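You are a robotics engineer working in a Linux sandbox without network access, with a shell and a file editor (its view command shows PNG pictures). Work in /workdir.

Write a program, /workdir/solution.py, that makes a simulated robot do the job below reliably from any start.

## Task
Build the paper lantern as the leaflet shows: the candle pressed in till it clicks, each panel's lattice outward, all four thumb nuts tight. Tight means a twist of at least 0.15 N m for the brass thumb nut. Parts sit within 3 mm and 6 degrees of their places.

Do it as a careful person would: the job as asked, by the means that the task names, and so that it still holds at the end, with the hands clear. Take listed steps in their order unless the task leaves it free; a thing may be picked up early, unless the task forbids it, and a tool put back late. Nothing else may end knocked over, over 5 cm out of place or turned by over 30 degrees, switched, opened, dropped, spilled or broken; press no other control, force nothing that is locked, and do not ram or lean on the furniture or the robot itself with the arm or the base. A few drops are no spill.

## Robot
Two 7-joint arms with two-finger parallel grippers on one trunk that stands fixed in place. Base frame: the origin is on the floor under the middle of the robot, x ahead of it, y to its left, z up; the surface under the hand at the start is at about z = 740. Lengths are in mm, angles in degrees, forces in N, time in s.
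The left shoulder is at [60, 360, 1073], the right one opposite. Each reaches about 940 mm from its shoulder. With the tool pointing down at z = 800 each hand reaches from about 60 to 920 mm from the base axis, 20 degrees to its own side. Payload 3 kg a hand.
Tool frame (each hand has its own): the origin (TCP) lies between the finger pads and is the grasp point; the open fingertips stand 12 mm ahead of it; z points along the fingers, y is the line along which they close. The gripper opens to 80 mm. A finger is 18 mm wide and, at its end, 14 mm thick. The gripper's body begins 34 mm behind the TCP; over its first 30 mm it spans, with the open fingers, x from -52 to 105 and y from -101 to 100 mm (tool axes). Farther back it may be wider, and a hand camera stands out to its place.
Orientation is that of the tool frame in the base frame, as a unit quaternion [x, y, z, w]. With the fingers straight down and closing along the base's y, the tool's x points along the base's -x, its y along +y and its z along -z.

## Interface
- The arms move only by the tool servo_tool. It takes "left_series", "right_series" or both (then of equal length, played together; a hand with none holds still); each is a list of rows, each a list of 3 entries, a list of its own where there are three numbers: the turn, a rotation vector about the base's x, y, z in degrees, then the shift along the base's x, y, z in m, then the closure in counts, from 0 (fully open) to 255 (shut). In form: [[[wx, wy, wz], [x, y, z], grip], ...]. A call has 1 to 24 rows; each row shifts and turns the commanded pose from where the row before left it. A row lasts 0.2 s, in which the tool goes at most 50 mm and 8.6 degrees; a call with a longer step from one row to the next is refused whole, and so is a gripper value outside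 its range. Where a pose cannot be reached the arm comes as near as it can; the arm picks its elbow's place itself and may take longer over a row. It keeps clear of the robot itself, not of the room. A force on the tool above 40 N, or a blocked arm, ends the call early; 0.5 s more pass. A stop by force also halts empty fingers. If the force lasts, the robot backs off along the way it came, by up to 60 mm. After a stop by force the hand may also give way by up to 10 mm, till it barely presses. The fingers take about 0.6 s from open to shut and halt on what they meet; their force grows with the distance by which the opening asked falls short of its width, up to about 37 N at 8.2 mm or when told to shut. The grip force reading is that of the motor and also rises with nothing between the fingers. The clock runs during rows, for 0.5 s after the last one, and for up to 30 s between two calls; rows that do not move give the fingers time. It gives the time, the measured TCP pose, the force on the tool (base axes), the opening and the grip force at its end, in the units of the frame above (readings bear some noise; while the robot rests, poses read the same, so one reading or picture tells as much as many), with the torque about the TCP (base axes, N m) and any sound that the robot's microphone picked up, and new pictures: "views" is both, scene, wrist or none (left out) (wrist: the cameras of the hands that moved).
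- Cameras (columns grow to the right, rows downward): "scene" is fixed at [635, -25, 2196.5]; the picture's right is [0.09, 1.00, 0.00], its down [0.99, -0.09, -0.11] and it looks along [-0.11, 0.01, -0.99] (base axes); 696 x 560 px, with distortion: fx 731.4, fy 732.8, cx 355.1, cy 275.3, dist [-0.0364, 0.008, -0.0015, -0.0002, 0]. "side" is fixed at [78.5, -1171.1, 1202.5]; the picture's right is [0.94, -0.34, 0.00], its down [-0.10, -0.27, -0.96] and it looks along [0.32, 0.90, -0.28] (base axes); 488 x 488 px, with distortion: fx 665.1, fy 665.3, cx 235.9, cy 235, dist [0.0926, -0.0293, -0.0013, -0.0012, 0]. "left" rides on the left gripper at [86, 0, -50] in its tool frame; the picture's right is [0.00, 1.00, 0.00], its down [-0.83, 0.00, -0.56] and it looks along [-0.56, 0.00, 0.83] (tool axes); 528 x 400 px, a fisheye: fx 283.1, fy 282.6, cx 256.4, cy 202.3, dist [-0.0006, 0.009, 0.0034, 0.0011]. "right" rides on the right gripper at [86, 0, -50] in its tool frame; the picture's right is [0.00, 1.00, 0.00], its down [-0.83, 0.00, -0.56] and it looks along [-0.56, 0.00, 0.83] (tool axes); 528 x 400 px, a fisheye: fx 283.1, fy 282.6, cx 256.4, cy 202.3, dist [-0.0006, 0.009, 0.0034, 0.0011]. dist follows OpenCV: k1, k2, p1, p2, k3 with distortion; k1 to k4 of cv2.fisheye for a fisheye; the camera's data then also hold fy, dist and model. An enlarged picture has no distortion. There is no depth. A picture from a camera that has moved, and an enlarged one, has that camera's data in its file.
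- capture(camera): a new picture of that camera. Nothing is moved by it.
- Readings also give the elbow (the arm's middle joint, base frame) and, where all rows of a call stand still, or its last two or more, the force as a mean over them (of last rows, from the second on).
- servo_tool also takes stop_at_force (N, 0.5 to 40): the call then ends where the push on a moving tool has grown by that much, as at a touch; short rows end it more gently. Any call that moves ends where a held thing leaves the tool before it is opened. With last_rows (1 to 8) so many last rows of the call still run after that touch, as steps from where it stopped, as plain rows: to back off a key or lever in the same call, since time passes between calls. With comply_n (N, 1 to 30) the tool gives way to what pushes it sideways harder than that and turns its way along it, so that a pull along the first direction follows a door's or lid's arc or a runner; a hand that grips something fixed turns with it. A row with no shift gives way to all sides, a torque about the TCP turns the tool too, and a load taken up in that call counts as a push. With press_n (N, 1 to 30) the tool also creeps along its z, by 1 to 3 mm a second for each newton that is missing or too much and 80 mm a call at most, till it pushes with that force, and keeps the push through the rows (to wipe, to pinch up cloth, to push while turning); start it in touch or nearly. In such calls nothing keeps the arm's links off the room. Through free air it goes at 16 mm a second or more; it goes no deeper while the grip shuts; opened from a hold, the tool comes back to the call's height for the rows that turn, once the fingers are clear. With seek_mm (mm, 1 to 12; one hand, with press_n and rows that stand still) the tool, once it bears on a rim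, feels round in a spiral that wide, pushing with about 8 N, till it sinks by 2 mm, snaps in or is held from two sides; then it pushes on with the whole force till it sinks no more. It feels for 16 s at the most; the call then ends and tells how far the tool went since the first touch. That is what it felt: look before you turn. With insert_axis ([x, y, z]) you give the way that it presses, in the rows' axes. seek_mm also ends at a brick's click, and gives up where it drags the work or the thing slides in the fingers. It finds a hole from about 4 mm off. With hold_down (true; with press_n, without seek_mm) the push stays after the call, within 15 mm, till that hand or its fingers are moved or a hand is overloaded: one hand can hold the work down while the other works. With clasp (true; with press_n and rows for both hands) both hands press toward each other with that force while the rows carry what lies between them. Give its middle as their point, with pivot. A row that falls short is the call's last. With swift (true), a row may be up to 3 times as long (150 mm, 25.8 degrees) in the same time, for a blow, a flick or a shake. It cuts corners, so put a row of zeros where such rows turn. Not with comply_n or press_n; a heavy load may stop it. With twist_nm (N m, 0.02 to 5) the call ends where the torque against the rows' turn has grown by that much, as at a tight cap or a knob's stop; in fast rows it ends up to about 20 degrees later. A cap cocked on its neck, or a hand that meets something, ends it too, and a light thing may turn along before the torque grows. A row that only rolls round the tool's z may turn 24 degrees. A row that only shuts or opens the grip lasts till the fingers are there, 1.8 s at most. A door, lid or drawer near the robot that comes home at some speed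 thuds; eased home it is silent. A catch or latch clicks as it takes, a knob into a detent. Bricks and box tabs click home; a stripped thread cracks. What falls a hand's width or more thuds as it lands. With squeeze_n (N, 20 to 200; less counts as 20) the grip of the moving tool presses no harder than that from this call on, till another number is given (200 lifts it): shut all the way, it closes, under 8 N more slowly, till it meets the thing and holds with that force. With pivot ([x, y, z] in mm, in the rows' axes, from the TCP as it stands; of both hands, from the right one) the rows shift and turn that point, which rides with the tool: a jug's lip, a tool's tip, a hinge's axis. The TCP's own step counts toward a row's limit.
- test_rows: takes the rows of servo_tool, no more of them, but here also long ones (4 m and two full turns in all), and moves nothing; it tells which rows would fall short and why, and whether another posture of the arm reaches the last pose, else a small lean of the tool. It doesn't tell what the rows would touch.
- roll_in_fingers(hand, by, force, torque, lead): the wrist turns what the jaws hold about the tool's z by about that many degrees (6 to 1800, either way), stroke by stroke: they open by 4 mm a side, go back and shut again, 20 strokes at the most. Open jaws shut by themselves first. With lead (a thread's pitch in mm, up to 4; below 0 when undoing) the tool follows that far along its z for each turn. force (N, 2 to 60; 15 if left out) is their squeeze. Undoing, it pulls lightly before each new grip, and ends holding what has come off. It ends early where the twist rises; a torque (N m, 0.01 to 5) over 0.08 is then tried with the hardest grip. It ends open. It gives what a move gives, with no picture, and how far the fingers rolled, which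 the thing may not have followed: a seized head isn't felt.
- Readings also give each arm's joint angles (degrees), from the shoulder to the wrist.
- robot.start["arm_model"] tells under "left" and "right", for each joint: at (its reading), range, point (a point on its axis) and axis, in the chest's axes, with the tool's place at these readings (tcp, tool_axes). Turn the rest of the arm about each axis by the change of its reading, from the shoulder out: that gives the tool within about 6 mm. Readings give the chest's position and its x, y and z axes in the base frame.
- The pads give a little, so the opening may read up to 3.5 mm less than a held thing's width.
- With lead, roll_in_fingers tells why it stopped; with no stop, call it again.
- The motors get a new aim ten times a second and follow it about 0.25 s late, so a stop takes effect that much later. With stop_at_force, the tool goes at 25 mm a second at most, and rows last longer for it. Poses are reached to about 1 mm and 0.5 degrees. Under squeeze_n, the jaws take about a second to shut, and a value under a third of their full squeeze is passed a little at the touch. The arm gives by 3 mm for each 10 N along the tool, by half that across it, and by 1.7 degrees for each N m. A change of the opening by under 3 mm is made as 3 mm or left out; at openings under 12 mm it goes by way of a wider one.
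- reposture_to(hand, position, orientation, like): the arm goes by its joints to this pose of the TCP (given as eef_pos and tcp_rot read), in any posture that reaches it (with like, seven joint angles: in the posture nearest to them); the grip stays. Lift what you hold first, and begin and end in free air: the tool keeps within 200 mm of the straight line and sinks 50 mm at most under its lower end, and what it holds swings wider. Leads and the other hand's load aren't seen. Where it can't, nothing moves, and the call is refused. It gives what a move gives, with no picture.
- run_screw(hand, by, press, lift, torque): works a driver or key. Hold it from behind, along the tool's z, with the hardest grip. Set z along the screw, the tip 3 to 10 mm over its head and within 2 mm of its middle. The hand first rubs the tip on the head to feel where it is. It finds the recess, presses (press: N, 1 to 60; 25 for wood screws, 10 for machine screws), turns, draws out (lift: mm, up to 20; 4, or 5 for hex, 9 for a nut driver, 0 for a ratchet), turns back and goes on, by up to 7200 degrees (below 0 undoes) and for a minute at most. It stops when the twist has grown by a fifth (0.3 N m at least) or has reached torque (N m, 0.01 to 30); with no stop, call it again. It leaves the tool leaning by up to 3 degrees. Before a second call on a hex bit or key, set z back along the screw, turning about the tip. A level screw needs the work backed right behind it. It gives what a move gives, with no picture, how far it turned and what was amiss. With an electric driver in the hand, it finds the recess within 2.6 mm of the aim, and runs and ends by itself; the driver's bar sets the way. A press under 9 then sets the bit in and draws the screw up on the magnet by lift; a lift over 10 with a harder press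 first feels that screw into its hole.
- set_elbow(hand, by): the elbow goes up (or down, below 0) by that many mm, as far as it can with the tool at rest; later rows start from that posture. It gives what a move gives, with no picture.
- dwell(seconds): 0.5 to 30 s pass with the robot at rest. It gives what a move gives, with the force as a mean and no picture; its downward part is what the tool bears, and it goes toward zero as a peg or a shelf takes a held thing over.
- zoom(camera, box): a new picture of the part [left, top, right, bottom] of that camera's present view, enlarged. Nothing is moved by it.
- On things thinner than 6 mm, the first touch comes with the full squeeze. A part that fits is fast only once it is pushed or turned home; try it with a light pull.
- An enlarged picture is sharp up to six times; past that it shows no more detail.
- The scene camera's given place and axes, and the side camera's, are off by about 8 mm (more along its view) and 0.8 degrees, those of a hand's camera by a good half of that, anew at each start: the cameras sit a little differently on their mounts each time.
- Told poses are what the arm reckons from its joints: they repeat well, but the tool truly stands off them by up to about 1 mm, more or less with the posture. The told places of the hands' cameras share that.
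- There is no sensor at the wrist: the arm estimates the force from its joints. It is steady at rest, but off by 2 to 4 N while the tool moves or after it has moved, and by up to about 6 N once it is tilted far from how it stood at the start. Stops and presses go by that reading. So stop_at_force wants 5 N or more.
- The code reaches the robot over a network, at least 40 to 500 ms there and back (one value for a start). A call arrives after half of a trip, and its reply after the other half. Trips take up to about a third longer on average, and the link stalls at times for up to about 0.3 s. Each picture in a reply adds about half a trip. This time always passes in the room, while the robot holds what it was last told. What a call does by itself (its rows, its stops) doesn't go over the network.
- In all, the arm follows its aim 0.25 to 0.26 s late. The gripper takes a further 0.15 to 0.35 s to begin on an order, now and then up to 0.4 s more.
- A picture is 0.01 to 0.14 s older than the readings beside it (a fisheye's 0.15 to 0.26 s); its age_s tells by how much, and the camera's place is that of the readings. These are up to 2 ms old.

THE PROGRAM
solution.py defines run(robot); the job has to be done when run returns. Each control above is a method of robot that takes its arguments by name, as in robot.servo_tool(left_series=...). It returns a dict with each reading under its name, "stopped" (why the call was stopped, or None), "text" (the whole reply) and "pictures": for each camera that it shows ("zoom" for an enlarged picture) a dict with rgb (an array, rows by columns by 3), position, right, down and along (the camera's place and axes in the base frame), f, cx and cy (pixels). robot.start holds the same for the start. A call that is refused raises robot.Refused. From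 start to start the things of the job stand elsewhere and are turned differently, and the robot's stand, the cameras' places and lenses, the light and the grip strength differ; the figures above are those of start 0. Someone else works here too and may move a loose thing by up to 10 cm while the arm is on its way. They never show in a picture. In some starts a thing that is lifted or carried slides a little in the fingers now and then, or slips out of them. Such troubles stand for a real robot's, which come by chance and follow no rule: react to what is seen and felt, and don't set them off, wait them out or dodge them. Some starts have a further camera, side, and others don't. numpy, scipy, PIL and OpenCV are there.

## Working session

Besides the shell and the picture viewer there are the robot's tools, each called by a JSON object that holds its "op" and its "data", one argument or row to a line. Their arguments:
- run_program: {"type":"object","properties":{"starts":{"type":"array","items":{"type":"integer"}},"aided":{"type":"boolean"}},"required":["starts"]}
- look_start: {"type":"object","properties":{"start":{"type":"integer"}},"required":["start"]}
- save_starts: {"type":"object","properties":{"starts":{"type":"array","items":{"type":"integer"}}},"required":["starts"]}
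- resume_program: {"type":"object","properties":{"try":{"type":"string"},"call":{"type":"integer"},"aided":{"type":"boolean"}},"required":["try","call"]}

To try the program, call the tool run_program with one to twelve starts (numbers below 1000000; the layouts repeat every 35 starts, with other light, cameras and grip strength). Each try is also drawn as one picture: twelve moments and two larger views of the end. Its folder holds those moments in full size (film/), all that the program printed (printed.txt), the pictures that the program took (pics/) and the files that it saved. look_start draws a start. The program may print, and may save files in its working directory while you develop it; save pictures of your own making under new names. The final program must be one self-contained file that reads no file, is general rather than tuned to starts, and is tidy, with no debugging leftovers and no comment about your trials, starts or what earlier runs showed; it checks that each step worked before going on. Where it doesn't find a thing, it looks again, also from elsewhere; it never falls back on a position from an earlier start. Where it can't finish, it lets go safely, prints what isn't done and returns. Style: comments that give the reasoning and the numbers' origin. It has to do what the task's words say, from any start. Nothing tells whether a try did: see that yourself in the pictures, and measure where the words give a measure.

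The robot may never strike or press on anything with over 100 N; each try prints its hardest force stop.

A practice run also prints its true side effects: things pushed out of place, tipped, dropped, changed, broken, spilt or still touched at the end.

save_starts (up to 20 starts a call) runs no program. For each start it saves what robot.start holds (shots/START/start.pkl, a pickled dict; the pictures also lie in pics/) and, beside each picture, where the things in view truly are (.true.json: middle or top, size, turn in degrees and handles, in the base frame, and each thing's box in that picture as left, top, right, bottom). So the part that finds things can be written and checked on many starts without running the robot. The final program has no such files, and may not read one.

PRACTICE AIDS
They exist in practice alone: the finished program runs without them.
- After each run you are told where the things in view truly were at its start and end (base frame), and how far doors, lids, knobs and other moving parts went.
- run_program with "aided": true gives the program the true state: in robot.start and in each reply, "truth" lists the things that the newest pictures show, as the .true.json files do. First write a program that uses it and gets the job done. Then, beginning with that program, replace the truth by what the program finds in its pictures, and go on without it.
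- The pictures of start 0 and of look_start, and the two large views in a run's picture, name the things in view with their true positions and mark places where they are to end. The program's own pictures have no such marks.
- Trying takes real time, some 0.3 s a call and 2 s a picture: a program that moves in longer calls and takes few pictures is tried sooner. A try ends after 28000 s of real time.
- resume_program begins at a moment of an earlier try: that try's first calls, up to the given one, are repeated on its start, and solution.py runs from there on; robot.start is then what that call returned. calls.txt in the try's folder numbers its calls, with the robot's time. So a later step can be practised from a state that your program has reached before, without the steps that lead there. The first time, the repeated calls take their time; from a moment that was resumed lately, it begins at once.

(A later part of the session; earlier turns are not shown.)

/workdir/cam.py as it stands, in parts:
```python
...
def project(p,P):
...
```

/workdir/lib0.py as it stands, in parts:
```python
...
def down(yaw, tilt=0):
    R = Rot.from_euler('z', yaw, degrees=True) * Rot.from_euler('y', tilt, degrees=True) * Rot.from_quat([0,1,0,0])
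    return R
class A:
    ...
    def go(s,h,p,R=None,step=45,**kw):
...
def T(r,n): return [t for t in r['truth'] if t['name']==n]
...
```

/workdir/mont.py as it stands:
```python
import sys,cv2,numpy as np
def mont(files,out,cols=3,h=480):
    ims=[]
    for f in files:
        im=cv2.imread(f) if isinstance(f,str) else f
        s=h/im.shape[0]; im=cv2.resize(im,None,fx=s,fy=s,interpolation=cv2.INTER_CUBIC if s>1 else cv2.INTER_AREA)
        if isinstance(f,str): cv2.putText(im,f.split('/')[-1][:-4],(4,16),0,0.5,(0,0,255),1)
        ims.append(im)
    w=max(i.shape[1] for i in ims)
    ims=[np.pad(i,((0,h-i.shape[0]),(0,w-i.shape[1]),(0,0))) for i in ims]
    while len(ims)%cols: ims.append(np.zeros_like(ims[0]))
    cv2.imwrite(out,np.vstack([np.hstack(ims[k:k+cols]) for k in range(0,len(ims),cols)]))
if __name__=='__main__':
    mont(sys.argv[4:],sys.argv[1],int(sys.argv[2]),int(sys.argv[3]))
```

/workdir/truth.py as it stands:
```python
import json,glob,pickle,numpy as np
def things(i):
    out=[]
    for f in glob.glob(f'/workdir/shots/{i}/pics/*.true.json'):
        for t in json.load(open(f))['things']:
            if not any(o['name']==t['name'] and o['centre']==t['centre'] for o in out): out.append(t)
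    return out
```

{"op": "run_program", "data": {
  "starts": [8,16,20,27,34,6],
  "aided": true
}}

```text
start 8: the program ran to its end; ended at 12 s after 8 calls; force stops 0; side effects: none; picture: runs/009_start8/film.png
truly, at the start (base frame, mm): lantern base middle [752.0, 145.0, 760.0], turned -164.0 degrees; lantern post middle [675.0, 9.0, 835.0], turned -8.0 degrees; paper panel middle [630.0, 355.0, 812.0], turned -99.0 degrees; lantern post middle [666.0, -50.0, 835.0], turned -98.0 degrees; paper panel middle [674.0, 348.0, 812.0], turned -99.0 degrees; lantern post middle [726.0, -59.0, 835.0], turned 82.0 degrees; paper panel middle [709.0, 343.0, 812.0], turned -99.0 degrees; lantern post middle [734.0, 1.0, 835.0], turned 172.0 degrees; paper panel middle [753.0, 336.0, 812.0], turned -99.0 degrees; lantern top frame middle [702.0, 559.0, 747.0], turned -85.0 degrees; candle middle [583.0, 2.0, 758.0], turned -18.0 degrees; brass thumb nut middle [747.0, -308.0, 748.0], turned -178.0 degrees; brass thumb nut middle [609.0, -255.0, 748.0], turned 33.0 degrees; brass thumb nut middle [802.0, -76.0, 748.0], turned -132.0 degrees; brass thumb nut middle [829.0, -144.0, 748.0], turned 159.0 degrees; post stand middle [700.0, -25.0, 754.0], turned -98.0 degrees
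truly, at the end (base frame, mm): lantern base middle [752.0, 145.0, 760.0], turned -164.0 degrees; lantern post middle [675.0, 9.0, 835.0], turned -8.0 degrees; paper panel middle [630.0, 355.0, 812.0], turned -99.0 degrees; lantern post middle [666.0, -50.0, 835.0], turned -98.0 degrees; paper panel middle [674.0, 348.0, 812.0], turned -99.0 degrees; lantern post middle [726.0, -59.0, 835.0], turned 82.0 degrees; paper panel middle [709.0, 343.0, 812.0], turned -99.0 degrees; lantern post middle [734.0, 1.0, 835.0], turned 172.0 degrees; paper panel middle [753.0, 336.0, 812.0], turned -99.0 degrees; lantern top frame middle [702.0, 559.0, 747.0], turned -85.0 degrees; candle middle [583.0, 2.0, 758.0], turned -18.0 degrees; brass thumb nut middle [747.0, -308.0, 748.0], turned -178.0 degrees; brass thumb nut middle [609.0, -255.0, 748.0], turned 33.0 degrees; brass thumb nut middle [802.0, -76.0, 748.0], turned -132.0 degrees; brass thumb nut middle [829.0, -144.0, 748.0], turned 159.0 degrees
[559.9, 300.6, 1199.9] [-0.002, 0.985, 0.002, -0.173]

start 16: the program ran to its end; ended at 13 s after 8 calls; force stops 0; side effects: none; picture: runs/009_start16/film.png
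truly, at the start (base frame, mm): lantern base middle [811.0, 35.0, 760.0], turned 99.0 degrees; lantern post middle [754.0, -114.0, 835.0], turned 6.0 degrees; paper panel middle [606.0, 230.0, 812.0], turned -68.0 degrees; lantern post middle [761.0, -174.0, 835.0], turned -84.0 degrees; paper panel middle [647.0, 246.0, 812.0], turned -68.0 degrees; lantern post middle [820.0, -167.0, 835.0], turned 96.0 degrees; paper panel middle [680.0, 259.0, 812.0], turned -68.0 degrees; lantern post middle [814.0, -108.0, 835.0], turned -174.0 degrees; paper panel middle [722.0, 276.0, 812.0], turned -68.0 degrees; lantern top frame middle [688.0, 484.0, 747.0], turned 91.0 degrees; candle middle [689.0, 48.0, 758.0], turned 90.0 degrees; brass thumb nut middle [486.0, -177.0, 748.0], turned -87.0 degrees; brass thumb nut middle [606.0, -96.0, 748.0], turned 43.0 degrees; brass thumb nut middle [629.0, 59.0, 748.0], turned 83.0 degrees; brass thumb nut middle [921.0, -165.0, 748.0], turned -131.0 degrees; panel stand middle [664.0, 253.0, 753.0], turned -68.0 degrees
truly, at the end (base frame, mm): lantern base middle [811.0, 35.0, 760.0], turned 99.0 degrees; lantern post middle [754.0, -114.0, 835.0], turned 6.0 degrees; paper panel middle [606.0, 230.0, 812.0], turned -68.0 degrees; lantern post middle [761.0, -174.0, 835.0], turned -84.0 degrees; paper panel middle [647.0, 246.0, 812.0], turned -68.0 degrees; lantern post middle [820.0, -167.0, 835.0], turned 96.0 degrees; paper panel middle [680.0, 259.0, 812.0], turned -68.0 degrees; lantern post middle [814.0, -108.0, 835.0], turned -174.0 degrees; paper panel middle [722.0, 276.0, 812.0], turned -68.0 degrees; lantern top frame middle [688.0, 484.0, 747.0], turned 91.0 degrees; candle middle [689.0, 48.0, 758.0],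 turned 90.0 degrees; brass thumb nut middle [486.0, -177.0, 748.0], turned -87.0 degrees; brass thumb nut middle [606.0, -96.0, 748.0], turned 43.0 degrees; brass thumb nut middle [629.0, 59.0, 748.0], turned 83.0 degrees; brass thumb nut middle [921.0, -165.0, 748.0], turned -131.0 degrees
[558.7, 301.1, 1201.2] [-0.001, 0.985, 0.001, -0.172]

start 20: the program ran to its end; ended at 14 s after 8 calls; force stops 0; side effects: none; picture: runs/009_start20/film.png
truly, at the start (base frame, mm): lantern base middle [535.0, -127.0, 760.0], turned -49.0 degrees; lantern post middle [769.0, -129.0, 835.0], turned -10.0 degrees; paper panel middle [729.0, 50.0, 812.0], turned -70.0 degrees; lantern post middle [759.0, -188.0, 835.0], turned -100.0 degrees; paper panel middle [771.0, 66.0, 812.0], turned -70.0 degrees; lantern post middle [818.0, -199.0, 835.0], turned 80.0 degrees; paper panel middle [805.0, 78.0, 812.0], turned -70.0 degrees; lantern post middle [828.0, -140.0, 835.0], turned 170.0 degrees; paper panel middle [846.0, 93.0, 812.0], turned -70.0 degrees; lantern top frame middle [662.0, 293.0, 747.0], turned -147.0 degrees; candle middle [691.0, -364.0, 758.0], turned 108.0 degrees; brass thumb nut middle [883.0, -394.0, 748.0], turned 2.0 degrees; brass thumb nut middle [487.0, -335.0, 748.0], turned -162.0 degrees; brass thumb nut middle [722.0, -266.0, 748.0], turned -153.0 degrees; brass thumb nut middle [831.0, -277.0, 748.0], turned -3.0 degrees; panel stand middle [788.0, 72.0, 753.0], turned -70.0 degrees
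truly, at the end (base frame, mm): lantern base middle [535.0, -127.0, 760.0], turned -49.0 degrees; lantern post middle [769.0, -129.0, 835.0], turned -10.0 degrees; paper panel middle [729.0, 50.0, 812.0], turned -70.0 degrees; lantern post middle [759.0, -188.0, 835.0], turned -100.0 degrees; paper panel middle [771.0, 66.0, 812.0], turned -70.0 degrees; lantern post middle [818.0, -199.0, 835.0], turned 80.0 degrees; paper panel middle [805.0, 78.0, 812.0], turned -70.0 degrees; lantern post middle [828.0, -140.0, 835.0], turned 170.0 degrees; paper panel middle [846.0, 93.0, 812.0], turned -70.0 degrees; lantern top frame middle [662.0, 293.0, 747.0], turned -147.0 degrees; candle middle [691.0, -364.0, 758.0], turned 108.0 degrees; brass thumb nut middle [883.0, -394.0, 748.0], turned 2.0 degrees; brass thumb nut middle [487.0, -335.0, 748.0], turned -162.0 degrees; brass thumb nut middle [722.0, -266.0, 748.0], turned -153.0 degrees; brass thumb nut middle [831.0, -277.0, 748.0], turned -3.0 degrees
[559.7, 301.8, 1202.0] [-0.001, 0.985, 0.0, -0.174]

start 27: the program ran to its end; ended at 15 s after 8 calls; force stops 0; side effects: none; picture: runs/009_start27/film.png
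truly, at the start (base frame, mm): lantern base middle [775.0, 94.0, 760.0], turned 66.0 degrees; lantern post middle [763.0, -54.0, 835.0], turned 6.0 degrees; paper panel middle [713.0, 283.0, 812.0], turned -87.0 degrees; lantern post middle [769.0, -114.0, 835.0], turned -84.0 degrees; paper panel middle [758.0, 286.0, 812.0], turned -87.0 degrees; lantern post middle [829.0, -108.0, 835.0], turned 96.0 degrees; paper panel middle [793.0, 287.0, 812.0], turned -87.0 degrees; lantern post middle [823.0, -48.0, 835.0], turned -174.0 degrees; paper panel middle [837.0, 289.0, 812.0], turned -87.0 degrees; lantern top frame middle [714.0, 502.0, 747.0], turned -148.0 degrees; candle middle [606.0, 242.0, 758.0], turned 74.0 degrees; brass thumb nut middle [630.0, -79.0, 748.0], turned 177.0 degrees; brass thumb nut middle [581.0, -79.0, 748.0], turned 102.0 degrees; brass thumb nut middle [715.0, -194.0, 748.0], turned 99.0 degrees; brass thumb nut middle [604.0, 67.0, 748.0], turned 88.0 degrees; panel stand middle [775.0, 286.0, 753.0], turned -87.0 degrees
truly, at the end (base frame, mm): lantern base middle [775.0, 94.0, 760.0], turned 66.0 degrees; lantern post middle [763.0, -54.0, 835.0], turned 6.0 degrees; paper panel middle [713.0, 283.0, 812.0], turned -87.0 degrees; lantern post middle [769.0, -114.0, 835.0], turned -84.0 degrees; paper panel middle [758.0, 286.0, 812.0], turned -87.0 degrees; lantern post middle [829.0, -108.0, 835.0], turned 96.0 degrees; paper panel middle [793.0, 287.0, 812.0], turned -87.0 degrees; lantern post middle [823.0, -48.0, 835.0], turned -174.0 degrees; paper panel middle [837.0, 289.0, 812.0], turned -87.0 degrees; lantern top frame middle [714.0, 502.0, 747.0], turned -148.0 degrees; candle middle [606.0, 242.0, 758.0],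 turned 74.0 degrees; brass thumb nut middle [630.0, -79.0, 748.0], turned 177.0 degrees; brass thumb nut middle [581.0, -79.0, 748.0], turned 102.0 degrees; brass thumb nut middle [715.0, -194.0, 748.0], turned 99.0 degrees; brass thumb nut middle [604.0, 67.0, 748.0], turned 88.0 degrees
[558.9, 301.7, 1200.6] [0.002, 0.985, 0.001, -0.173]

start 34: the program ran to its end; ended at 14 s after 8 calls; force stops 0; side effects: none; picture: runs/009_start34/film.png
truly, at the start (base frame, mm): lantern base middle [538.0, 82.0, 760.0], turned 167.0 degrees; lantern post middle [825.0, -36.0, 835.0], turned -12.0 degrees; paper panel middle [591.0, 347.0, 812.0], turned -95.0 degrees; lantern post middle [813.0, -95.0, 835.0], turned -102.0 degrees; paper panel middle [635.0, 343.0, 812.0], turned -95.0 degrees; lantern post middle [871.0, -107.0, 835.0], turned 78.0 degrees; paper panel middle [671.0, 340.0, 812.0], turned -95.0 degrees; lantern post middle [884.0, -48.0, 835.0], turned 168.0 degrees; paper panel middle [715.0, 336.0, 812.0], turned -95.0 degrees; lantern top frame middle [695.0, 572.0, 747.0], turned -109.0 degrees; candle middle [854.0, 303.0, 758.0], turned -127.0 degrees; brass thumb nut middle [655.0, -149.0, 748.0], turned -70.0 degrees; brass thumb nut middle [706.0, -133.0, 748.0], turned 178.0 degrees; brass thumb nut middle [843.0, 126.0, 748.0], turned 46.0 degrees; brass thumb nut middle [675.0, 46.0, 748.0], turned -147.0 degrees; panel stand middle [653.0, 342.0, 753.0], turned -95.0 degrees
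truly, at the end (base frame, mm): lantern base middle [538.0, 82.0, 760.0], turned 167.0 degrees; lantern post middle [825.0, -36.0, 835.0], turned -12.0 degrees; paper panel middle [591.0, 347.0, 812.0], turned -95.0 degrees; lantern post middle [813.0, -95.0, 835.0], turned -102.0 degrees; paper panel middle [635.0, 343.0, 812.0], turned -95.0 degrees; lantern post middle [871.0, -107.0, 835.0], turned 78.0 degrees; paper panel middle [671.0, 340.0, 812.0], turned -95.0 degrees; lantern post middle [884.0, -48.0, 835.0], turned 168.0 degrees; paper panel middle [715.0, 336.0, 812.0], turned -95.0 degrees; lantern top frame middle [695.0, 572.0, 747.0], turned -109.0 degrees; candle middle [854.0, 303.0, 758.0], turned -127.0 degrees; brass thumb nut middle [655.0, -149.0, 748.0], turned -70.0 degrees; brass thumb nut middle [706.0, -133.0, 748.0], turned 178.0 degrees; brass thumb nut middle [843.0, 126.0, 748.0], turned 46.0 degrees; brass thumb nut middle [675.0, 46.0, 748.0], turned -147.0 degrees
[559.5, 301.0, 1199.8] [-0.002, 0.985, 0.0, -0.172]

start 6: the program ran to its end; ended at 13 s after 8 calls; force stops 0; side effects: none; picture: runs/009_start6/film.png
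truly, at the start (base frame, mm): lantern base middle [441.0, -12.0, 760.0], turned 9.0 degrees; lantern post middle [718.0, -28.0, 835.0], turned -7.0 degrees; paper panel middle [618.0, 194.0, 812.0], turned -86.0 degrees; lantern post middle [711.0, -87.0, 835.0], turned -97.0 degrees; paper panel middle [662.0, 197.0, 812.0], turned -86.0 degrees; lantern post middle [771.0, -94.0, 835.0], turned 83.0 degrees; paper panel middle [697.0, 199.0, 812.0], turned -86.0 degrees; lantern post middle [778.0, -34.0, 835.0], turned 173.0 degrees; paper panel middle [742.0, 202.0, 812.0], turned -86.0 degrees; lantern top frame middle [681.0, 456.0, 747.0], turned -142.0 degrees; candle middle [723.0, -322.0, 758.0], turned 91.0 degrees; brass thumb nut middle [674.0, -297.0, 748.0], turned 89.0 degrees; brass thumb nut middle [725.0, -205.0, 748.0], turned -104.0 degrees; brass thumb nut middle [563.0, -332.0, 748.0], turned 74.0 degrees; brass thumb nut middle [662.0, -217.0, 748.0], turned 62.0 degrees; panel stand middle [680.0, 198.0, 753.0], turned -86.0 degrees
truly, at the end (base frame, mm): lantern base middle [441.0, -12.0, 760.0], turned 9.0 degrees; lantern post middle [718.0, -28.0, 835.0], turned -7.0 degrees; paper panel middle [618.0, 194.0, 812.0], turned -86.0 degrees; lantern post middle [711.0, -87.0, 835.0], turned -97.0 degrees; paper panel middle [662.0, 197.0, 812.0], turned -86.0 degrees; lantern post middle [771.0, -94.0, 835.0], turned 83.0 degrees; paper panel middle [697.0, 199.0, 812.0], turned -86.0 degrees; lantern post middle [778.0, -34.0, 835.0], turned 173.0 degrees; paper panel middle [742.0, 202.0, 812.0], turned -86.0 degrees; lantern top frame middle [681.0, 456.0, 747.0], turned -142.0 degrees; candle middle [723.0, -322.0, 758.0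], turned 91.0 degrees; brass thumb nut middle [674.0, -297.0, 748.0], turned 89.0 degrees; brass thumb nut middle [725.0, -205.0, 748.0], turned -104.0 degrees; brass thumb nut middle [563.0, -332.0, 748.0], turned 74.0 degrees; brass thumb nut middle [662.0, -217.0, 748.0], turned 62.0 degrees
[559.7, 301.1, 1199.7] [0.001, 0.985, 0.0, -0.172]
```

```bash
cd /workdir
cat lib0.py > solution.py; cat >> solution.py <<'E'
def run(robot):
    a=A(robot); S=robot.start
    a.go('left',[400,560,1150]); b=np.array(T(S,'lantern base')[0]['centre'],float)
    a.go('right',[b[0],b[1],1000]); a.go('right',[b[0]+20,b[1],900],down(0))
    log=[]; cmd=np.zeros(3); rng=np.random.default_rng(0)
    steps=[[0,0,0]]+[[0.3,0,0]]*5+[[0,0.3,0]]*5+[[0,0,-3]]*3+[list(rng.normal(0,1,3)) for k in range(6)]+[list(rng.normal(0,10,3)) for k in range(6)]
    for s in steps:
        cmd=cmd+s
        r=robot.servo_tool(right_series=[[[0,0,0],[x/1000 for x in s],0]]+[[[0,0,0],[0,0,0],0]]*2)
        p=robot.zoom(camera='right',box=[116,10,396,290])['pictures']['zoom']
        log.append((cmd.copy(),r['right_eef_pos'],r['right_tcp_rot'],p))
    pickle.dump(log,open('log.pkl','wb'))
E
```

```text
(no output)
```

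{"op": "run_program", "data": {
  "starts": [6],
  "aided": true
}}

```text
start 6: the program ran to its end; ended at 39 s after 55 calls; force stops 0; side effects: none; picture: runs/010_start6/film.png
truly, at the start (base frame, mm): lantern base middle [441.0, -12.0, 760.0], turned 9.0 degrees; lantern post middle [718.0, -28.0, 835.0], turned -7.0 degrees; paper panel middle [618.0, 194.0, 812.0], turned -86.0 degrees; lantern post middle [711.0, -87.0, 835.0], turned -97.0 degrees; paper panel middle [662.0, 197.0, 812.0], turned -86.0 degrees; lantern post middle [771.0, -94.0, 835.0], turned 83.0 degrees; paper panel middle [697.0, 199.0, 812.0], turned -86.0 degrees; lantern post middle [778.0, -34.0, 835.0], turned 173.0 degrees; paper panel middle [742.0, 202.0, 812.0], turned -86.0 degrees; lantern top frame middle [681.0, 456.0, 747.0], turned -142.0 degrees; candle middle [723.0, -322.0, 758.0], turned 91.0 degrees; brass thumb nut middle [674.0, -297.0, 748.0], turned 89.0 degrees; brass thumb nut middle [725.0, -205.0, 748.0], turned -104.0 degrees; brass thumb nut middle [563.0, -332.0, 748.0], turned 74.0 degrees; brass thumb nut middle [662.0, -217.0, 748.0], turned 62.0 degrees; panel stand middle [680.0, 198.0, 753.0], turned -86.0 degrees
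truly, at the end (base frame, mm): lantern base middle [441.0, -12.0, 760.0], turned 9.0 degrees; lantern post middle [718.0, -28.0, 835.0], turned -7.0 degrees; paper panel middle [618.0, 194.0, 812.0], turned -86.0 degrees; lantern post middle [711.0, -87.0, 835.0], turned -97.0 degrees; paper panel middle [662.0, 197.0, 812.0], turned -86.0 degrees; lantern post middle [771.0, -94.0, 835.0], turned 83.0 degrees; paper panel middle [697.0, 199.0, 812.0], turned -86.0 degrees; lantern post middle [778.0, -34.0, 835.0], turned 173.0 degrees; paper panel middle [742.0, 202.0, 812.0], turned -86.0 degrees; lantern top frame middle [681.0, 456.0, 747.0], turned -142.0 degrees; candle middle [723.0, -322.0, 758.0], turned 91.0 degrees; brass thumb nut middle [674.0, -297.0, 748.0], turned 89.0 degrees; brass thumb nut middle [725.0, -205.0, 748.0], turned -104.0 degrees; brass thumb nut middle [563.0, -332.0, 748.0], turned 74.0 degrees; brass thumb nut middle [662.0, -217.0, 748.0], turned 62.0 degrees; post stand middle [744.0, -61.0, 754.0], turned -97.0 degrees
```

```bash
cd /workdir; python3 mont.py view/a.png 3 400 $(for s in 8 20 34; do ls runs/009_start$s/pics/00[1-9]*.png; done); ls runs/009_start8/pics
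```

```text
000_left.json
000_left.png
000_right.json
000_right.png
000_scene.json
000_scene.png
000_side.json
000_side.png
003_right.json
003_right.png
006_right.json
006_right.png
010_left.json
010_left.png
```

View /workdir/view/a.png

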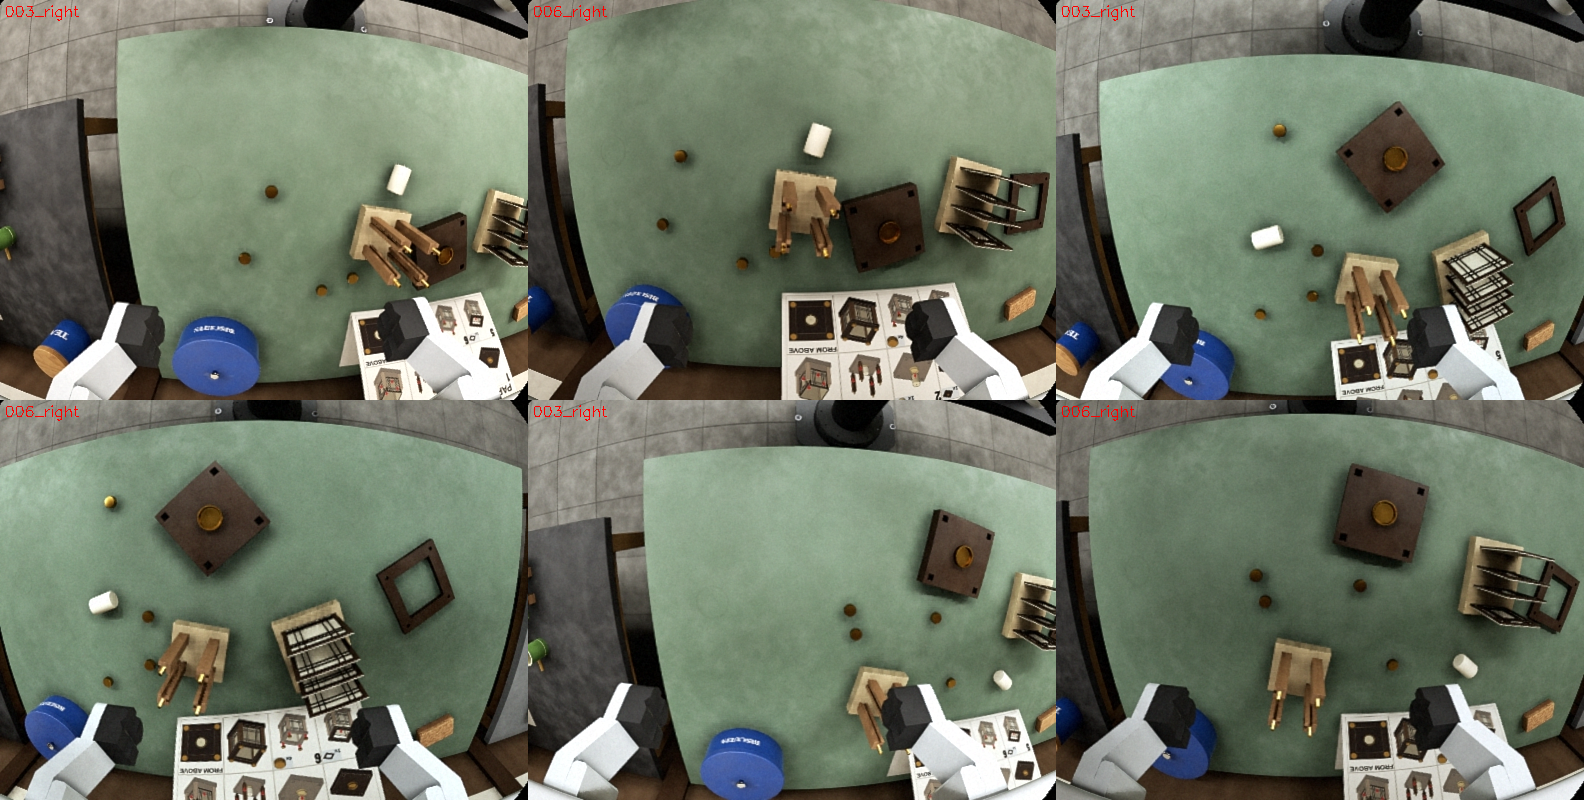

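```bash
cd /workdir; mkdir -p src; cat > src/a_geometry.py <<'E'
"""Builds the paper lantern: candle, four posts, four panels, top frame, four thumb nuts.

The program keeps a model of every part (a few convex solids each). The hand cameras find the
parts by matching that model to their pictures, first coarsely by colour, then by edges. The same
model serves to choose grips that the arm can reach and that keep the hand off everything else.
Lengths are in mm, angles in degrees, forces in N; a pose is a 4 x 4 matrix.
"""
import cv2
import numpy as np
from scipy import ndimage
from scipy.spatial.transform import Rotation

# ---------------------------------------------------------------------------------------------
# Poses
# ---------------------------------------------------------------------------------------------


def pose(x=0.0, y=0.0, z=0.0, yaw=0.0, pitch=0.0, roll=0.0):
    result = np.eye(4)
    result[:3, :3] = Rotation.from_euler("ZYX", [yaw, pitch, roll], degrees=True).as_matrix()
    result[:3, 3] = x, y, z
    return result


def inverse(T):
    result = np.eye(4)
    result[:3, :3] = T[:3, :3].T
    result[:3, 3] = -T[:3, :3].T @ T[:3, 3]
    return result


def apply(T, points):
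    return np.asarray(points, float) @ T[:3, :3].T + T[:3, 3]


def raised(T, height):
    return pose(z=height) @ T


def yaw_of(T):
    return np.degrees(np.arctan2(T[1, 0], T[0, 0]))


def tilt_of(T):
    return np.degrees(np.arccos(np.clip(T[2, 2], -1, 1)))


def turn_between(start, end):
    """The rotation vector (degrees, base axes) that turns one pose into the other."""
    return Rotation.from_matrix(end[:3, :3] @ start[:3, :3].T).as_rotvec(degrees=True)


def distance(a, b):
    """Between two poses, as seen from above."""
    return np.linalg.norm(a[:2, 3] - b[:2, 3])


def unit(vectors):
    return vectors / np.maximum(np.linalg.norm(vectors, axis=-1, keepdims=True), 1e-9)


def tool(x, y, z, yaw=0.0, lean=0.0):
    """The tool pointing down. At yaw 0 its camera is on the robot's side; a positive lean points
    the fingers away from the camera's side, which lowers the camera."""
    return pose(x, y, z, yaw) @ pose(pitch=180 - lean)


# ---------------------------------------------------------------------------------------------
# The parts, as measured in enlarged pictures
# ---------------------------------------------------------------------------------------------

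TABLE = 740.0
GREEN, DARK, WOOD, PALE, BRASS, WHITE, BLACK, HAND = range(8)


class Solid:
    """An upright convex prism of one material."""

    def __init__(self, material, outline, bottom, top):
        self.material = material
        outline = np.asarray(outline, float)
        count = len(outline)
        low = np.c_[outline, np.full(count, bottom)]
        high = np.c_[outline, np.full(count, top)]
        sides = np.roll(low, -1, axis=0) - low
        self.corners = np.r_[low, high]
        self.normals = np.r_[unit(np.cross(sides, [0, 0, 1])), [[0, 0, -1], [0, 0, 1]]]
        self.offsets = np.r_[(self.normals[:count] * low).sum(1), -bottom, top]
        edges = zip(np.r_[low, high, low], np.r_[low + sides, high + sides, high])
        points, tangents = [], []
        for a, b in edges:
            length = np.linalg.norm(b - a)
            samples = int(np.clip(length / 2.5, 1, 30))
            if length > 1.4:
                points.append(a + np.outer((np.arange(samples) + 0.5) / samples, b - a))
                tangents.append(np.tile((b - a) / length, (samples, 1)))
        self.edge_points = np.concatenate(points) if points else np.empty((0, 3))
        self.edge_tangents = np.concatenate(tangents) if points else np.empty((0, 3))


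def box(material, x, y, z):
    """Each of x, y, z is a range, or a width around zero."""
    (x0, x1), (y0, y1), (z0, z1) = [(-r / 2, r / 2) if np.isscalar(r) else sorted(r) for r in (x, y, z)]
    return Solid(material, [(x0, y0), (x1, y0), (x1, y1), (x0, y1)], z0, z1)


def drum(material, diameter, z, x=0.0, y=0.0):
    count = int(np.clip(diameter * 1.5, 10, 32))
    angles = np.arange(count) * 2 * np.pi / count
    radius = diameter / (1 + np.cos(np.pi / count))
    return Solid(material, np.c_[x + radius * np.cos(angles), y + radius * np.sin(angles)], *z)


PITCH = 60.0          # the posts stand this far from the lantern's middle, both ways
BASE_TOP = 30.0
CUP_RIM = 41.0
CANDLE_LENGTH = 50.0
POST_LENGTH = 130.0   # from the shoulder to the top of the wood
TENON = 18.0
STUD_TOP = 152.0      # over the post's shoulder
PANEL_HEIGHT = 129.0
FRAME_THICKNESS = 14.0
NUT_HEIGHT = 17.0
CORNERS = [(-1, -1), (1, -1), (1, 1), (-1, 1)]

# A part's origin is the middle of the face that it stands on; a post's is at its shoulder.
# A post's grooves face its +x and +y, a panel's lattice its -y, a candle's wick its +z.
SHAPES = {
    "base": [box(DARK, 150, 150, (0, BASE_TOP)), drum(BRASS, 44.5, (BASE_TOP, CUP_RIM))]
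    + [box(BLACK, (53.5 * i, 66.5 * i), (53.5 * j, 66.5 * j), (29.9, 30.01)) for i, j in CORNERS],
    "candle": [drum(WHITE, 36, (0, CANDLE_LENGTH))],
    "post": [box(WOOD, 20, 20, (0, POST_LENGTH)), box(WOOD, 12, 12, (3 - TENON, 0)),
             drum(BRASS, 6, (POST_LENGTH, STUD_TOP))],
    "panel": [box(DARK, 109, (-2.25, 1.25), (0, PANEL_HEIGHT)), box(WHITE, 109, (1.25, 2.25), (0, PANEL_HEIGHT))],
    "frame": [box(DARK, 150, (49 * i, 75 * i), (0, FRAME_THICKNESS)) for i in (-1, 1)]
    + [box(DARK, (49 * i, 75 * i), 98, (0, FRAME_THICKNESS)) for i in (-1, 1)]
    + [drum(BLACK, 8, (13.9, 14.01), PITCH * i, PITCH * j) for i, j in CORNERS],
    "nut": [drum(BRASS, 24, (4, NUT_HEIGHT - 1)), drum(BRASS, 21, (NUT_HEIGHT - 1, NUT_HEIGHT)),
            drum(BRASS, 16, (0, 4))],
    "post stand": [box(PALE, 110, 110, (0, 28))],
    "panel stand": [box(PALE, 135, 160, (0, 26))],
}


class Thing:
    """A part at a pose. One that sits in another (its holder) moves with that one."""

    def __init__(self, kind, place, holder=None, solids=None):
        self.kind, self.place, self.holder = kind, place, holder
        self.solids = SHAPES[kind] if solids is None else solids

    @property
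    def pose(self):
        return self.place if self.holder is None else self.holder.pose @ self.place

    @pose.setter
    def pose(self, T):
        self.place = T if self.holder is None else inverse(self.holder.pose) @ T

    def hand_to(self, holder):
        T = self.pose
        self.holder = holder
        self.pose = T

    def corners(self):
        return apply(self.pose, np.concatenate([solid.corners for solid in self.solids]))


def cast(origin, directions, things):
    """The material that each ray meets first (the table if nothing else), and how far off."""
    reach = np.full(len(directions), np.inf)
    material = np.full(len(directions), GREEN)
    for thing in things:
        back = inverse(thing.pose)
        start, rays = apply(back, origin), directions @ back[:3, :3].T
        for solid in thing.solids:
            middle = solid.corners.mean(0) - start
            radius = np.linalg.norm(solid.corners - start - middle, axis=1).max()
            near = np.flatnonzero(middle @ middle - (rays @ middle) ** 2 < radius ** 2)
            slope = rays[near] @ solid.normals.T
            steps = (solid.offsets - solid.normals @ start) / np.where(np.abs(slope) < 1e-9, 1e-9, slope)
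            enter = np.where(slope < 0, steps, -np.inf).max(1)
            leave = np.where(slope >= 0, steps, np.inf).min(1)
            hit = (enter < leave) & (enter > 0) & (enter < reach[near])
            reach[near[hit]], material[near[hit]] = enter[hit], solid.material
    return material, reach
E
cat > dev.py <<'E'
import glob,json,pickle,sys,cv2,numpy as np
def source(parts='abcdefgh'):
    return '\n\n'.join(open(f).read().rstrip('\n')+'\n' for f in sorted(glob.glob('/workdir/src/*.py')) if f.split('/')[-1][0] in parts)
def loadpic(f):
    f=f[:-4] if f.endswith('.png') else f
    p=json.load(open(f+'.json')); p={k:(np.array(v) if isinstance(v,list) else v) for k,v in p.items()}
    p['rgb']=cv2.imread(f+'.png')[:,:,::-1].copy(); return p
E
python3 - <<'E'
import pickle,numpy as np,cv2
from scipy.spatial.transform import Rotation as Rot
log=pickle.load(open('/workdir/runs/010_start6/log.pkl','rb'))
from cam import project
def holes(p):
    c,s=np.cos(np.radians(9)),np.sin(np.radians(9)); out=[];O=[]
    g=p['rgb'].astype(float).sum(2)
    for i,j in [(-1,-1),(1,-1),(1,1),(-1,1)]:
        P=[441+60*(c*i-s*j),-12+60*(s*i+c*j),770]; u,v=project(p,P).astype(int)
        if not(45<u<483 and 45<v<483): continue
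        w=g[v-45:v+45,u-45:u+45]; m=np.median(w); k=np.clip((m*0.8-w)/(m*0.3),0,1); 
        yy,xx=np.mgrid[-45:45,-45:45]; out.append([u+(k*xx).sum()/k.sum(),v+(k*yy).sum()/k.sum()])
    return np.array(out)
M=np.array([86.3,0,-50])
for cmd,e,q,p in log:
    A=np.c_[p['right'],p['down'],p['along']]; Am=np.c_[[0,1,0],[-.8269,0,-.5624],[-.5624,0,.8269]]; R=A@Am.T; t=p['position']-R@M
    w=Rot.from_matrix(R@np.diag([-1,1,-1])).as_rotvec(degrees=True)
    uv=holes(p); d=p['along']+((uv[:,0]-p['cx'])/p['f'])[:,None]*p['right']+((uv[:,1]-p['cy'])/p['f'])[:,None]*p['down']
    X=p['position']+d*((770-p['position'][2])/d[:,2])[:,None]
    print(cmd.round(1),'eef',(e-cmd-[461,-12,900]).round(1),'cam',(t-cmd-[461,-12,900]).round(2),w.round(2),len(uv),X[0,:2].round(2))
E
```

```text
[0. 0. 0.] eef [ 0.5 -0.7  0.5] cam [0.95 0.07 0.17] [ 0.02 -0.05  0.03] 4 [395.   -79.54]
[0.3 0.  0. ] eef [ 0.2 -0.6  0.4] cam [0.64 0.08 0.17] [ 0.02 -0.04  0.04] 4 [395.01 -79.57]
[0.6 0.  0. ] eef [ 1.5 -1.   0.6] cam [ 1.54 -0.33  0.36] [ 0.03 -0.04  0.03] 4 [394.83 -79.75]
[0.9 0.  0. ] eef [ 1.2 -1.   0.6] cam [ 1.25 -0.22  0.37] [ 0.03 -0.05  0.03] 4 [394.83 -79.64]
[1.2 0.  0. ] eef [ 0.9 -1.   0.6] cam [ 0.94 -0.22  0.37] [ 0.03 -0.04  0.03] 4 [394.82 -79.64]
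[1.5 0.  0. ] eef [ 0.6 -1.   0.6] cam [ 0.64 -0.22  0.37] [ 0.03 -0.04  0.03] 4 [394.82 -79.65]
[1.5 0.3 0. ] eef [ 1.3 -0.6  0.4] cam [1.44 0.05 0.16] [ 0.01 -0.04  0.03] 4 [394.77 -79.64]
[1.5 0.6 0. ] eef [ 1.3 -0.9  0.4] cam [ 1.45 -0.26  0.27] [ 0.01 -0.05  0.02] 4 [394.79 -79.66]
[1.5 0.9 0. ] eef [ 1.3 -1.2  0.4] cam [ 1.44 -0.56  0.27] [ 0.01 -0.04  0.02] 4 [394.79 -79.68]
[1.5 1.2 0. ] eef [ 0.7 -0.7  0.3] cam [0.85 0.05 0.07] [ 0.03 -0.05  0.01] 4 [394.77 -79.42]
[1.5 1.5 0. ] eef [ 0.7 -1.   0.3] cam [ 0.74 -0.25  0.19] [ 0.03 -0.05  0.01] 4 [394.68 -79.45]
[ 1.5  1.5 -3. ] eef [ 0.6 -1.1 -0.1] cam [ 1.14 -0.32 -0.23] [ 0.03 -0.04  0.03] 4 [395.03 -79.54]
[ 1.5  1.5 -6. ] eef [ 0.7 -1.1  0.2] cam [ 0.84 -0.33 -0.03] [ 0.02 -0.04  0.03] 4 [394.77 -79.59]
[ 1.5  1.5 -9. ] eef [ 0.8 -1.   0. ] cam [ 1.03 -0.43  0.16] [ 0.03 -0.04  0.03] 4 [394.97 -79.75]
[ 1.6  1.4 -8.4] eef [ 0.5 -0.7  0.4] cam [ 0.83 -0.31  0.45] [ 0.03 -0.06  0.02] 4 [394.84 -79.7 ]
[ 1.7  0.8 -8. ] eef [ 0.4 -0.1 -0.1] cam [0.72 0.22 0.08] [ 0.03 -0.05  0.02] 4 [394.86 -79.7 ]
[ 3.   1.8 -8.7] eef [ 1.2 -1.  -0.1] cam [ 1.61 -0.5  -0.34] [ 0.03 -0.04  0.03] 4 [395.02 -79.58]
[ 1.8  1.2 -8.7] eef [ 0.9 -0.4 -0.2] cam [ 1.18  0.31 -0.37] [ 0.02 -0.05  0.03] 4 [394.78 -79.63]
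[-0.6  0.9 -9.9] eef [ 1.  -0.2  0. ] cam [1.42 0.24 0.01] [ 0.03 -0.07  0.04] 4 [394.95 -79.56]
[ -1.3   0.4 -10.2] eef [ 1.3 -0.3  0.4] cam [ 1.35 -0.13  0.31] [ 0.05 -0.06  0.01] 4 [394.87 -79.81]
[  2.8  10.8 -11.5] eef [ 0.5 -1.3  0. ] cam [ 0.72 -0.48 -0.02] [ 0.03 -0.05  0.01] 3 [513.22 -62.17]
[16.5  4.2 -8. ] eef [ 0.7 -0.9 -0. ] cam [ 1.03 -0.51 -0.06] [ 0.04 -0.03  0.01] 3 [394.85 -79.69]
[ 25.5   5.1 -15.4] eef [ 0.5 -0.4 -0.4] cam [ 0.81  0.47 -0.4 ] [ 0.04 -0.04  0.03] 2 [513.49 -61.73]
[ 16.3   0.5 -13.2] eef [ 1.2 -0.7 -0.3] cam [ 1.34 -0.25 -0.2 ] [ 0.05 -0.05  0.02] 3 [394.77 -79.37]
[  6.2  -1.6 -14.8] eef [ 0.9 -0.7  0.1] cam [ 1.44 -0.04 -0.12] [ 0.05 -0.05  0.04] 4 [395.02 -79.51]
[ 11.6   0.6 -11.3] eef [ 0.7 -0.7  0.6] cam [ 0.92 -0.13  0.65] [ 0.04 -0.05  0.02] 3 [394.81 -79.38]
```

```bash
cd /workdir
cat > src/b_camera.py <<'E'
# ---------------------------------------------------------------------------------------------
# Pictures
# ---------------------------------------------------------------------------------------------

# The hand camera on its mount as it is told (columns: right, down, along, place in the tool frame).
MOUNT = np.array([[0, -0.8269, -0.5624, 86.3], [1, 0, 0, 0], [0, -0.5624, 0.8269, -50], [0, 0, 0, 1]])


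def told_pose(picture):
    T = np.eye(4)
    T[:3, :3] = Rotation.from_matrix(np.c_[picture["right"], picture["down"], picture["along"]]).as_matrix()
    T[:3, 3] = picture["position"]
    return T


class Lens:
    """Maps between pixels and directions in the camera's axes (fisheye, or an enlargement)."""

    def __init__(self, picture):
        self.focal = np.array([picture["f"], picture.get("fy", picture["f"])])
        self.middle = np.array([picture["cx"], picture["cy"]])
        self.size = np.array(picture["rgb"].shape[1::-1])
        self.fisheye = picture["dist"] if picture.get("model") == "fisheye" else None

    def project(self, points):
        radius = np.maximum(np.linalg.norm(points[..., :2], axis=-1), 1e-9)
        angle = np.arctan2(radius, points[..., 2])
        if self.fisheye is None:
            spread = np.tan(np.minimum(angle, 1.5))
        else:
            spread = angle * np.polyval([*self.fisheye[::-1], 1], angle ** 2)
        return self.middle + self.focal * points[..., :2] * (spread / radius)[..., None]


class View:
    """A hand camera's picture with its colour cast taken out, and where the camera was."""

    def __init__(self, picture, mount=MOUNT, balance=1.0):
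        self.lens = Lens(picture)
        self.tool = told_pose(picture) @ inverse(MOUNT)
        self.camera = self.tool @ mount
        self.rgb = (picture["rgb"] * balance).astype(np.float32)
        self.screens = []   # the hand's own parts, which hide things

    def project(self, points):
        return self.lens.project(apply(inverse(self.camera), points))

    def shows(self, pixels, margin=1):
        return ((pixels >= margin) & (pixels <= self.lens.size - 1 - margin)).all(-1)

    def colours(self, pixels):
        grid = pixels.reshape(-1, pixels.shape[-2], 2).astype(np.float32)
        found = cv2.remap(self.rgb, grid[..., 0], grid[..., 1], cv2.INTER_LINEAR, borderMode=cv2.BORDER_REPLICATE)
        return found.reshape(*pixels.shape[:-1], 3)

    def cast(self, points, things):
        origin = self.camera[:3, 3]
        return cast(origin, unit(points - origin), [*things, *self.screens])
E
cat > tw.py <<'E'
from dev import *
exec(source())
from truth import things as _things
def tworld(i):
    W=[]; T=_things(i); 
    for t in T:
        x,y,z=t['centre']; n=t['name']; a=t['yaw']
        if n=='lantern base': W.append(Thing('base',pose(x,y,740,a)))
        if n=='lantern top frame': W.append(Thing('frame',pose(x,y,740,a)))
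        if n=='brass thumb nut': W.append(Thing('nut',pose(x,y,740,a)))
        if n=='lantern post': W.append(Thing('post',pose(x,y,768,a)))
        if n=='paper panel': W.append(Thing('panel',pose(x,y,748,a)))
        if n=='candle': W.append(Thing('candle',pose(x,y,758,a)@pose(pitch=90)@pose(z=-27.5)))
    for k,n,m in (('post stand','lantern post',0),('panel stand','paper panel',0)):
        P=[t for t in T if t['name']==n]; c=np.mean([t['centre'] for t in P],0)
        W.append(Thing(k,pose(c[0],c[1],740,P[0]['yaw'])))
    return W
E
python3 - <<'E'
from tw import *
import collections
S=collections.defaultdict(list)
files=[(i,f) for i in (8,16,20,27,34,6) for f in sorted(glob.glob(f'runs/009_start{i}/pics/0*t.png')) if '/000' not in f]+[(i,f'shots/{i}/pics/000_{h}.png') for i in range(40) for h in('left','right')]
meds=[]
for i,f in files:
    p=loadpic(f); v=View(p); W=tworld(i)
    uu,vv=np.meshgrid(np.arange(528),np.arange(290)); a=np.stack([(uu-p['cx'])/p['f'],(vv-p['cy'])/p['fy']],-1); th=np.linalg.norm(a,axis=-1,keepdims=True)+1e-9
    d=np.concatenate([a/th*np.sin(th),np.cos(th)],-1).reshape(-1,3)@v.camera[:3,:3].T
    m,r=cast(v.camera[:3,3],d,W); m=m.reshape(290,528); im=p['rgb'][:290].astype(float)
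    X=v.camera[:3,3]+d*((740-v.camera[2,3])/d[:,2])[:,None]; ok=((X[:,0]>420)&(X[:,0]<780)&(abs(X[:,1])<500)).reshape(290,528)
    g=np.median(im[(m==0)&ok],0); meds.append(g)
    for k in range(6):
        e=ndimage.binary_erosion((m==k)&(ok|(k>0)),iterations=3)
        if k==WHITE: e&=False if 0 else e
        px=im[e]/g*[120,145,115]
        if len(px): S[k].append(px[np.random.choice(len(px),min(len(px),300))])
meds=np.array(meds); print(np.percentile(meds,[0,10,50,90,100],axis=0)); print(np.percentile(meds/meds[:,1:2],[0,10,50,90,100],axis=0).round(3))
out=np.full((500,1500,3),30,np.uint8)
cols=[(0,200,0),(160,80,160),(0,120,255),(150,220,255),(0,255,255),(255,255,255)]
for k in range(6):
    c=np.concatenate(S[k])+4; f=np.c_[np.log(c[:,0]/c[:,1]),np.log(c[:,1]/c[:,2]),np.log(c[:,1]/145)]
    print(k,len(c),*[np.percentile(f[:,j],[3,15,50,85,97]).round(2) for j in range(3)])
    for a,b,l in f[np.random.choice(len(f),2500)]:
        cv2.circle(out,(int(150+a*400),int(450-b*200)),0,cols[k]); cv2.circle(out,(int(650+a*400),int(150-l*140)),0,cols[k]); cv2.circle(out,(int(1050+b*200),int(150-l*140)),0,cols[k])
cv2.imwrite('view/a.png',out)
E
```

```text
[[ 71.   84.   66. ]
 [ 91.4 105.   82.7]
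 [121.  137.  109.5]
 [139.6 158.3 128.3]
 [148.  169.  139. ]]
[[0.796 1.    0.733]
 [0.838 1.    0.774]
 [0.879 1.    0.795]
 [0.914 1.    0.826]
 [0.971 1.    0.851]]
0 29400 [-0.21 -0.2  -0.18 -0.17 -0.15] [0.18 0.2  0.22 0.25 0.28] [-0.48 -0.14  0.03  0.14  0.24]
1 28796 [-0.04  0.02  0.24  0.34  0.49] [0.1  0.18 0.33 0.49 0.78] [-2.73 -1.67 -1.06 -0.35  0.4 ]
2 26209 [0.04 0.23 0.3  0.42 0.62] [0.31 0.42 0.5  0.75 1.21] [-2.01 -1.25 -0.61 -0.19 -0.07]
3 29100 [-0.    0.03  0.08  0.13  0.2 ] [0.21 0.26 0.33 0.4  0.54] [-1.2  -0.41  0.08  0.31  0.42]
4 26246 [-0.14  0.26  0.45  0.65  1.03] [0.24 0.65 1.31 1.68 2.08] [-3.02 -1.73 -1.16 -0.64 -0.22]
5 18105 [-0.1  -0.07 -0.03  0.    0.04] [0.02 0.05 0.1  0.21 0.32] [-0.55  0.17  0.51  0.62  0.82]
```

View /workdir/view/a.png

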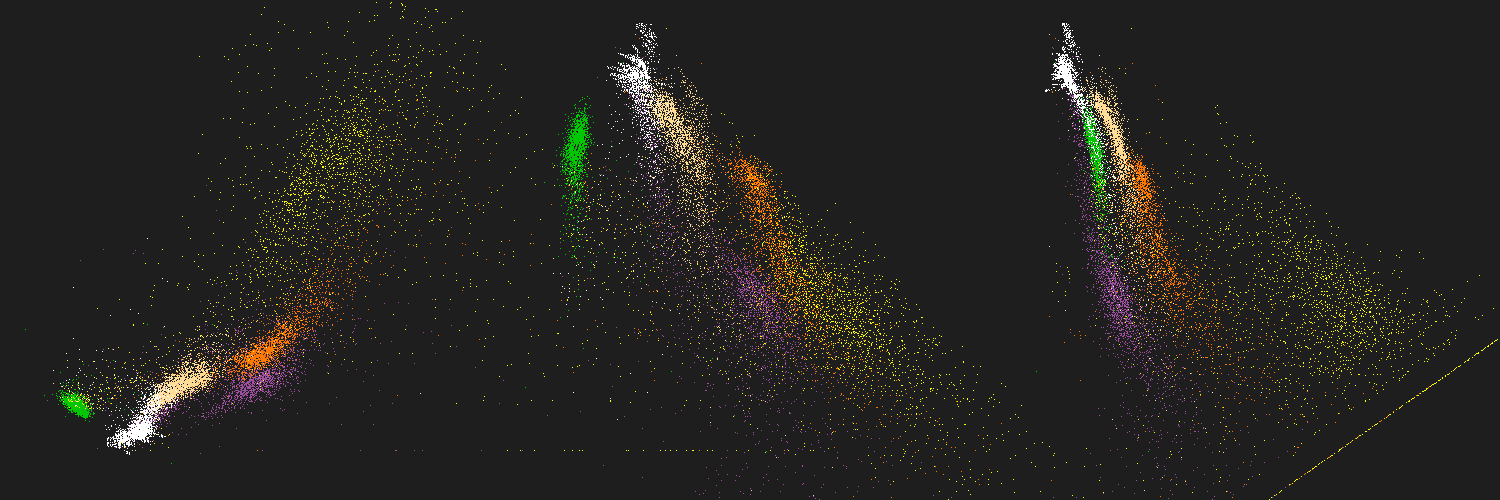

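```bash
cd /workdir; python3 - <<'E'
from dev import *
for d in ['runs/008_start0','runs/004_start5']:
  for f in sorted(glob.glob(d+'/pics/*.png')):
    p=loadpic(f)
    if p['position'][2]>1500 or p['position'][1]<-900: continue
    im=p['rgb'].astype(float)+1; m=(im[...,1]/im[...,0]>1.04)&(im[...,1]/im[...,2]>1.12)&(im[...,1]>40)
    g=np.median(im[m],0) if m.any() else np.ones(3); print(f[-13:-4],round(p['position'][1]),round(m.mean(),2),g,(g/g[1]).round(3)[[0,2]],'mean',im.mean().round())
E
```

```text
/000_left 244 0.49 [118. 142. 117.] [0.831 0.824] mean 119.0
000_right -206 0.57 [134. 153. 126.] [0.876 0.824] mean 120.0
/005_zoom -245 0.47 [ 96. 110.  86.] [0.873 0.782] mean 115.0
007_right -256 0.53 [125. 144. 118.] [0.868 0.819] mean 108.0
/008_zoom -256 0.35 [ 88. 102.  79.] [0.863 0.775] mean 118.0
/017_zoom -181 0.43 [78. 92. 74.] [0.848 0.804] mean 60.0
/035_left 309 0.38 [133. 158. 133.] [0.842 0.842] mean 138.0
/038_left 310 0.38 [152. 178. 153.] [0.854 0.86 ] mean 133.0
/044_left -16 0.38 [127. 152. 128.] [0.836 0.842] mean 113.0
/045_zoom -16 0.61 [145. 172. 147.] [0.843 0.855] mean 117.0
/046_zoom -15 0.63 [142. 167. 145.] [0.85  0.868] mean 135.0
058_right -111 0.32 [135. 153. 127.] [0.882 0.83 ] mean 134.0
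/000_left 315 0.58 [116. 127.  98.] [0.913 0.772] mean 96.0
000_right -297 0.6 [121. 140. 114.] [0.864 0.814] mean 121.0
/011_left 101 0.23 [89. 97. 72.] [0.918 0.742] mean 114.0
/012_zoom 101 0.23 [80. 87. 65.] [0.92  0.747] mean 115.0
016_right -13 0.37 [114. 131. 107.] [0.87  0.817] mean 95.0
/017_zoom -13 0.49 [ 93. 108.  88.] [0.861 0.815] mean 67.0
021_right -190 0.46 [117. 135. 110.] [0.867 0.815] mean 113.0
/022_zoom -190 0.42 [101. 117.  93.] [0.863 0.795] mean 108.0
025_right -191 0.55 [119. 136. 112.] [0.875 0.824] mean 112.0
027_right -378 0.82 [128. 146. 121.] [0.877 0.829] mean 131.0
/028_zoom -377 0.83 [124. 144. 118.] [0.861 0.819] mean 139.0
031_right -216 0.81 [118. 135. 111.] [0.874 0.822] mean 115.0
/032_zoom -216 0.96 [122. 140. 115.] [0.871 0.821] mean 118.0
/036_left 172 0.67 [128. 139. 108.] [0.921 0.777] mean 107.0
/040_left 170 0.42 [108. 117.  90.] [0.923 0.769] mean 86.0
/044_left 364 0.61 [112. 122.  92.] [0.918 0.754] mean 92.0
```

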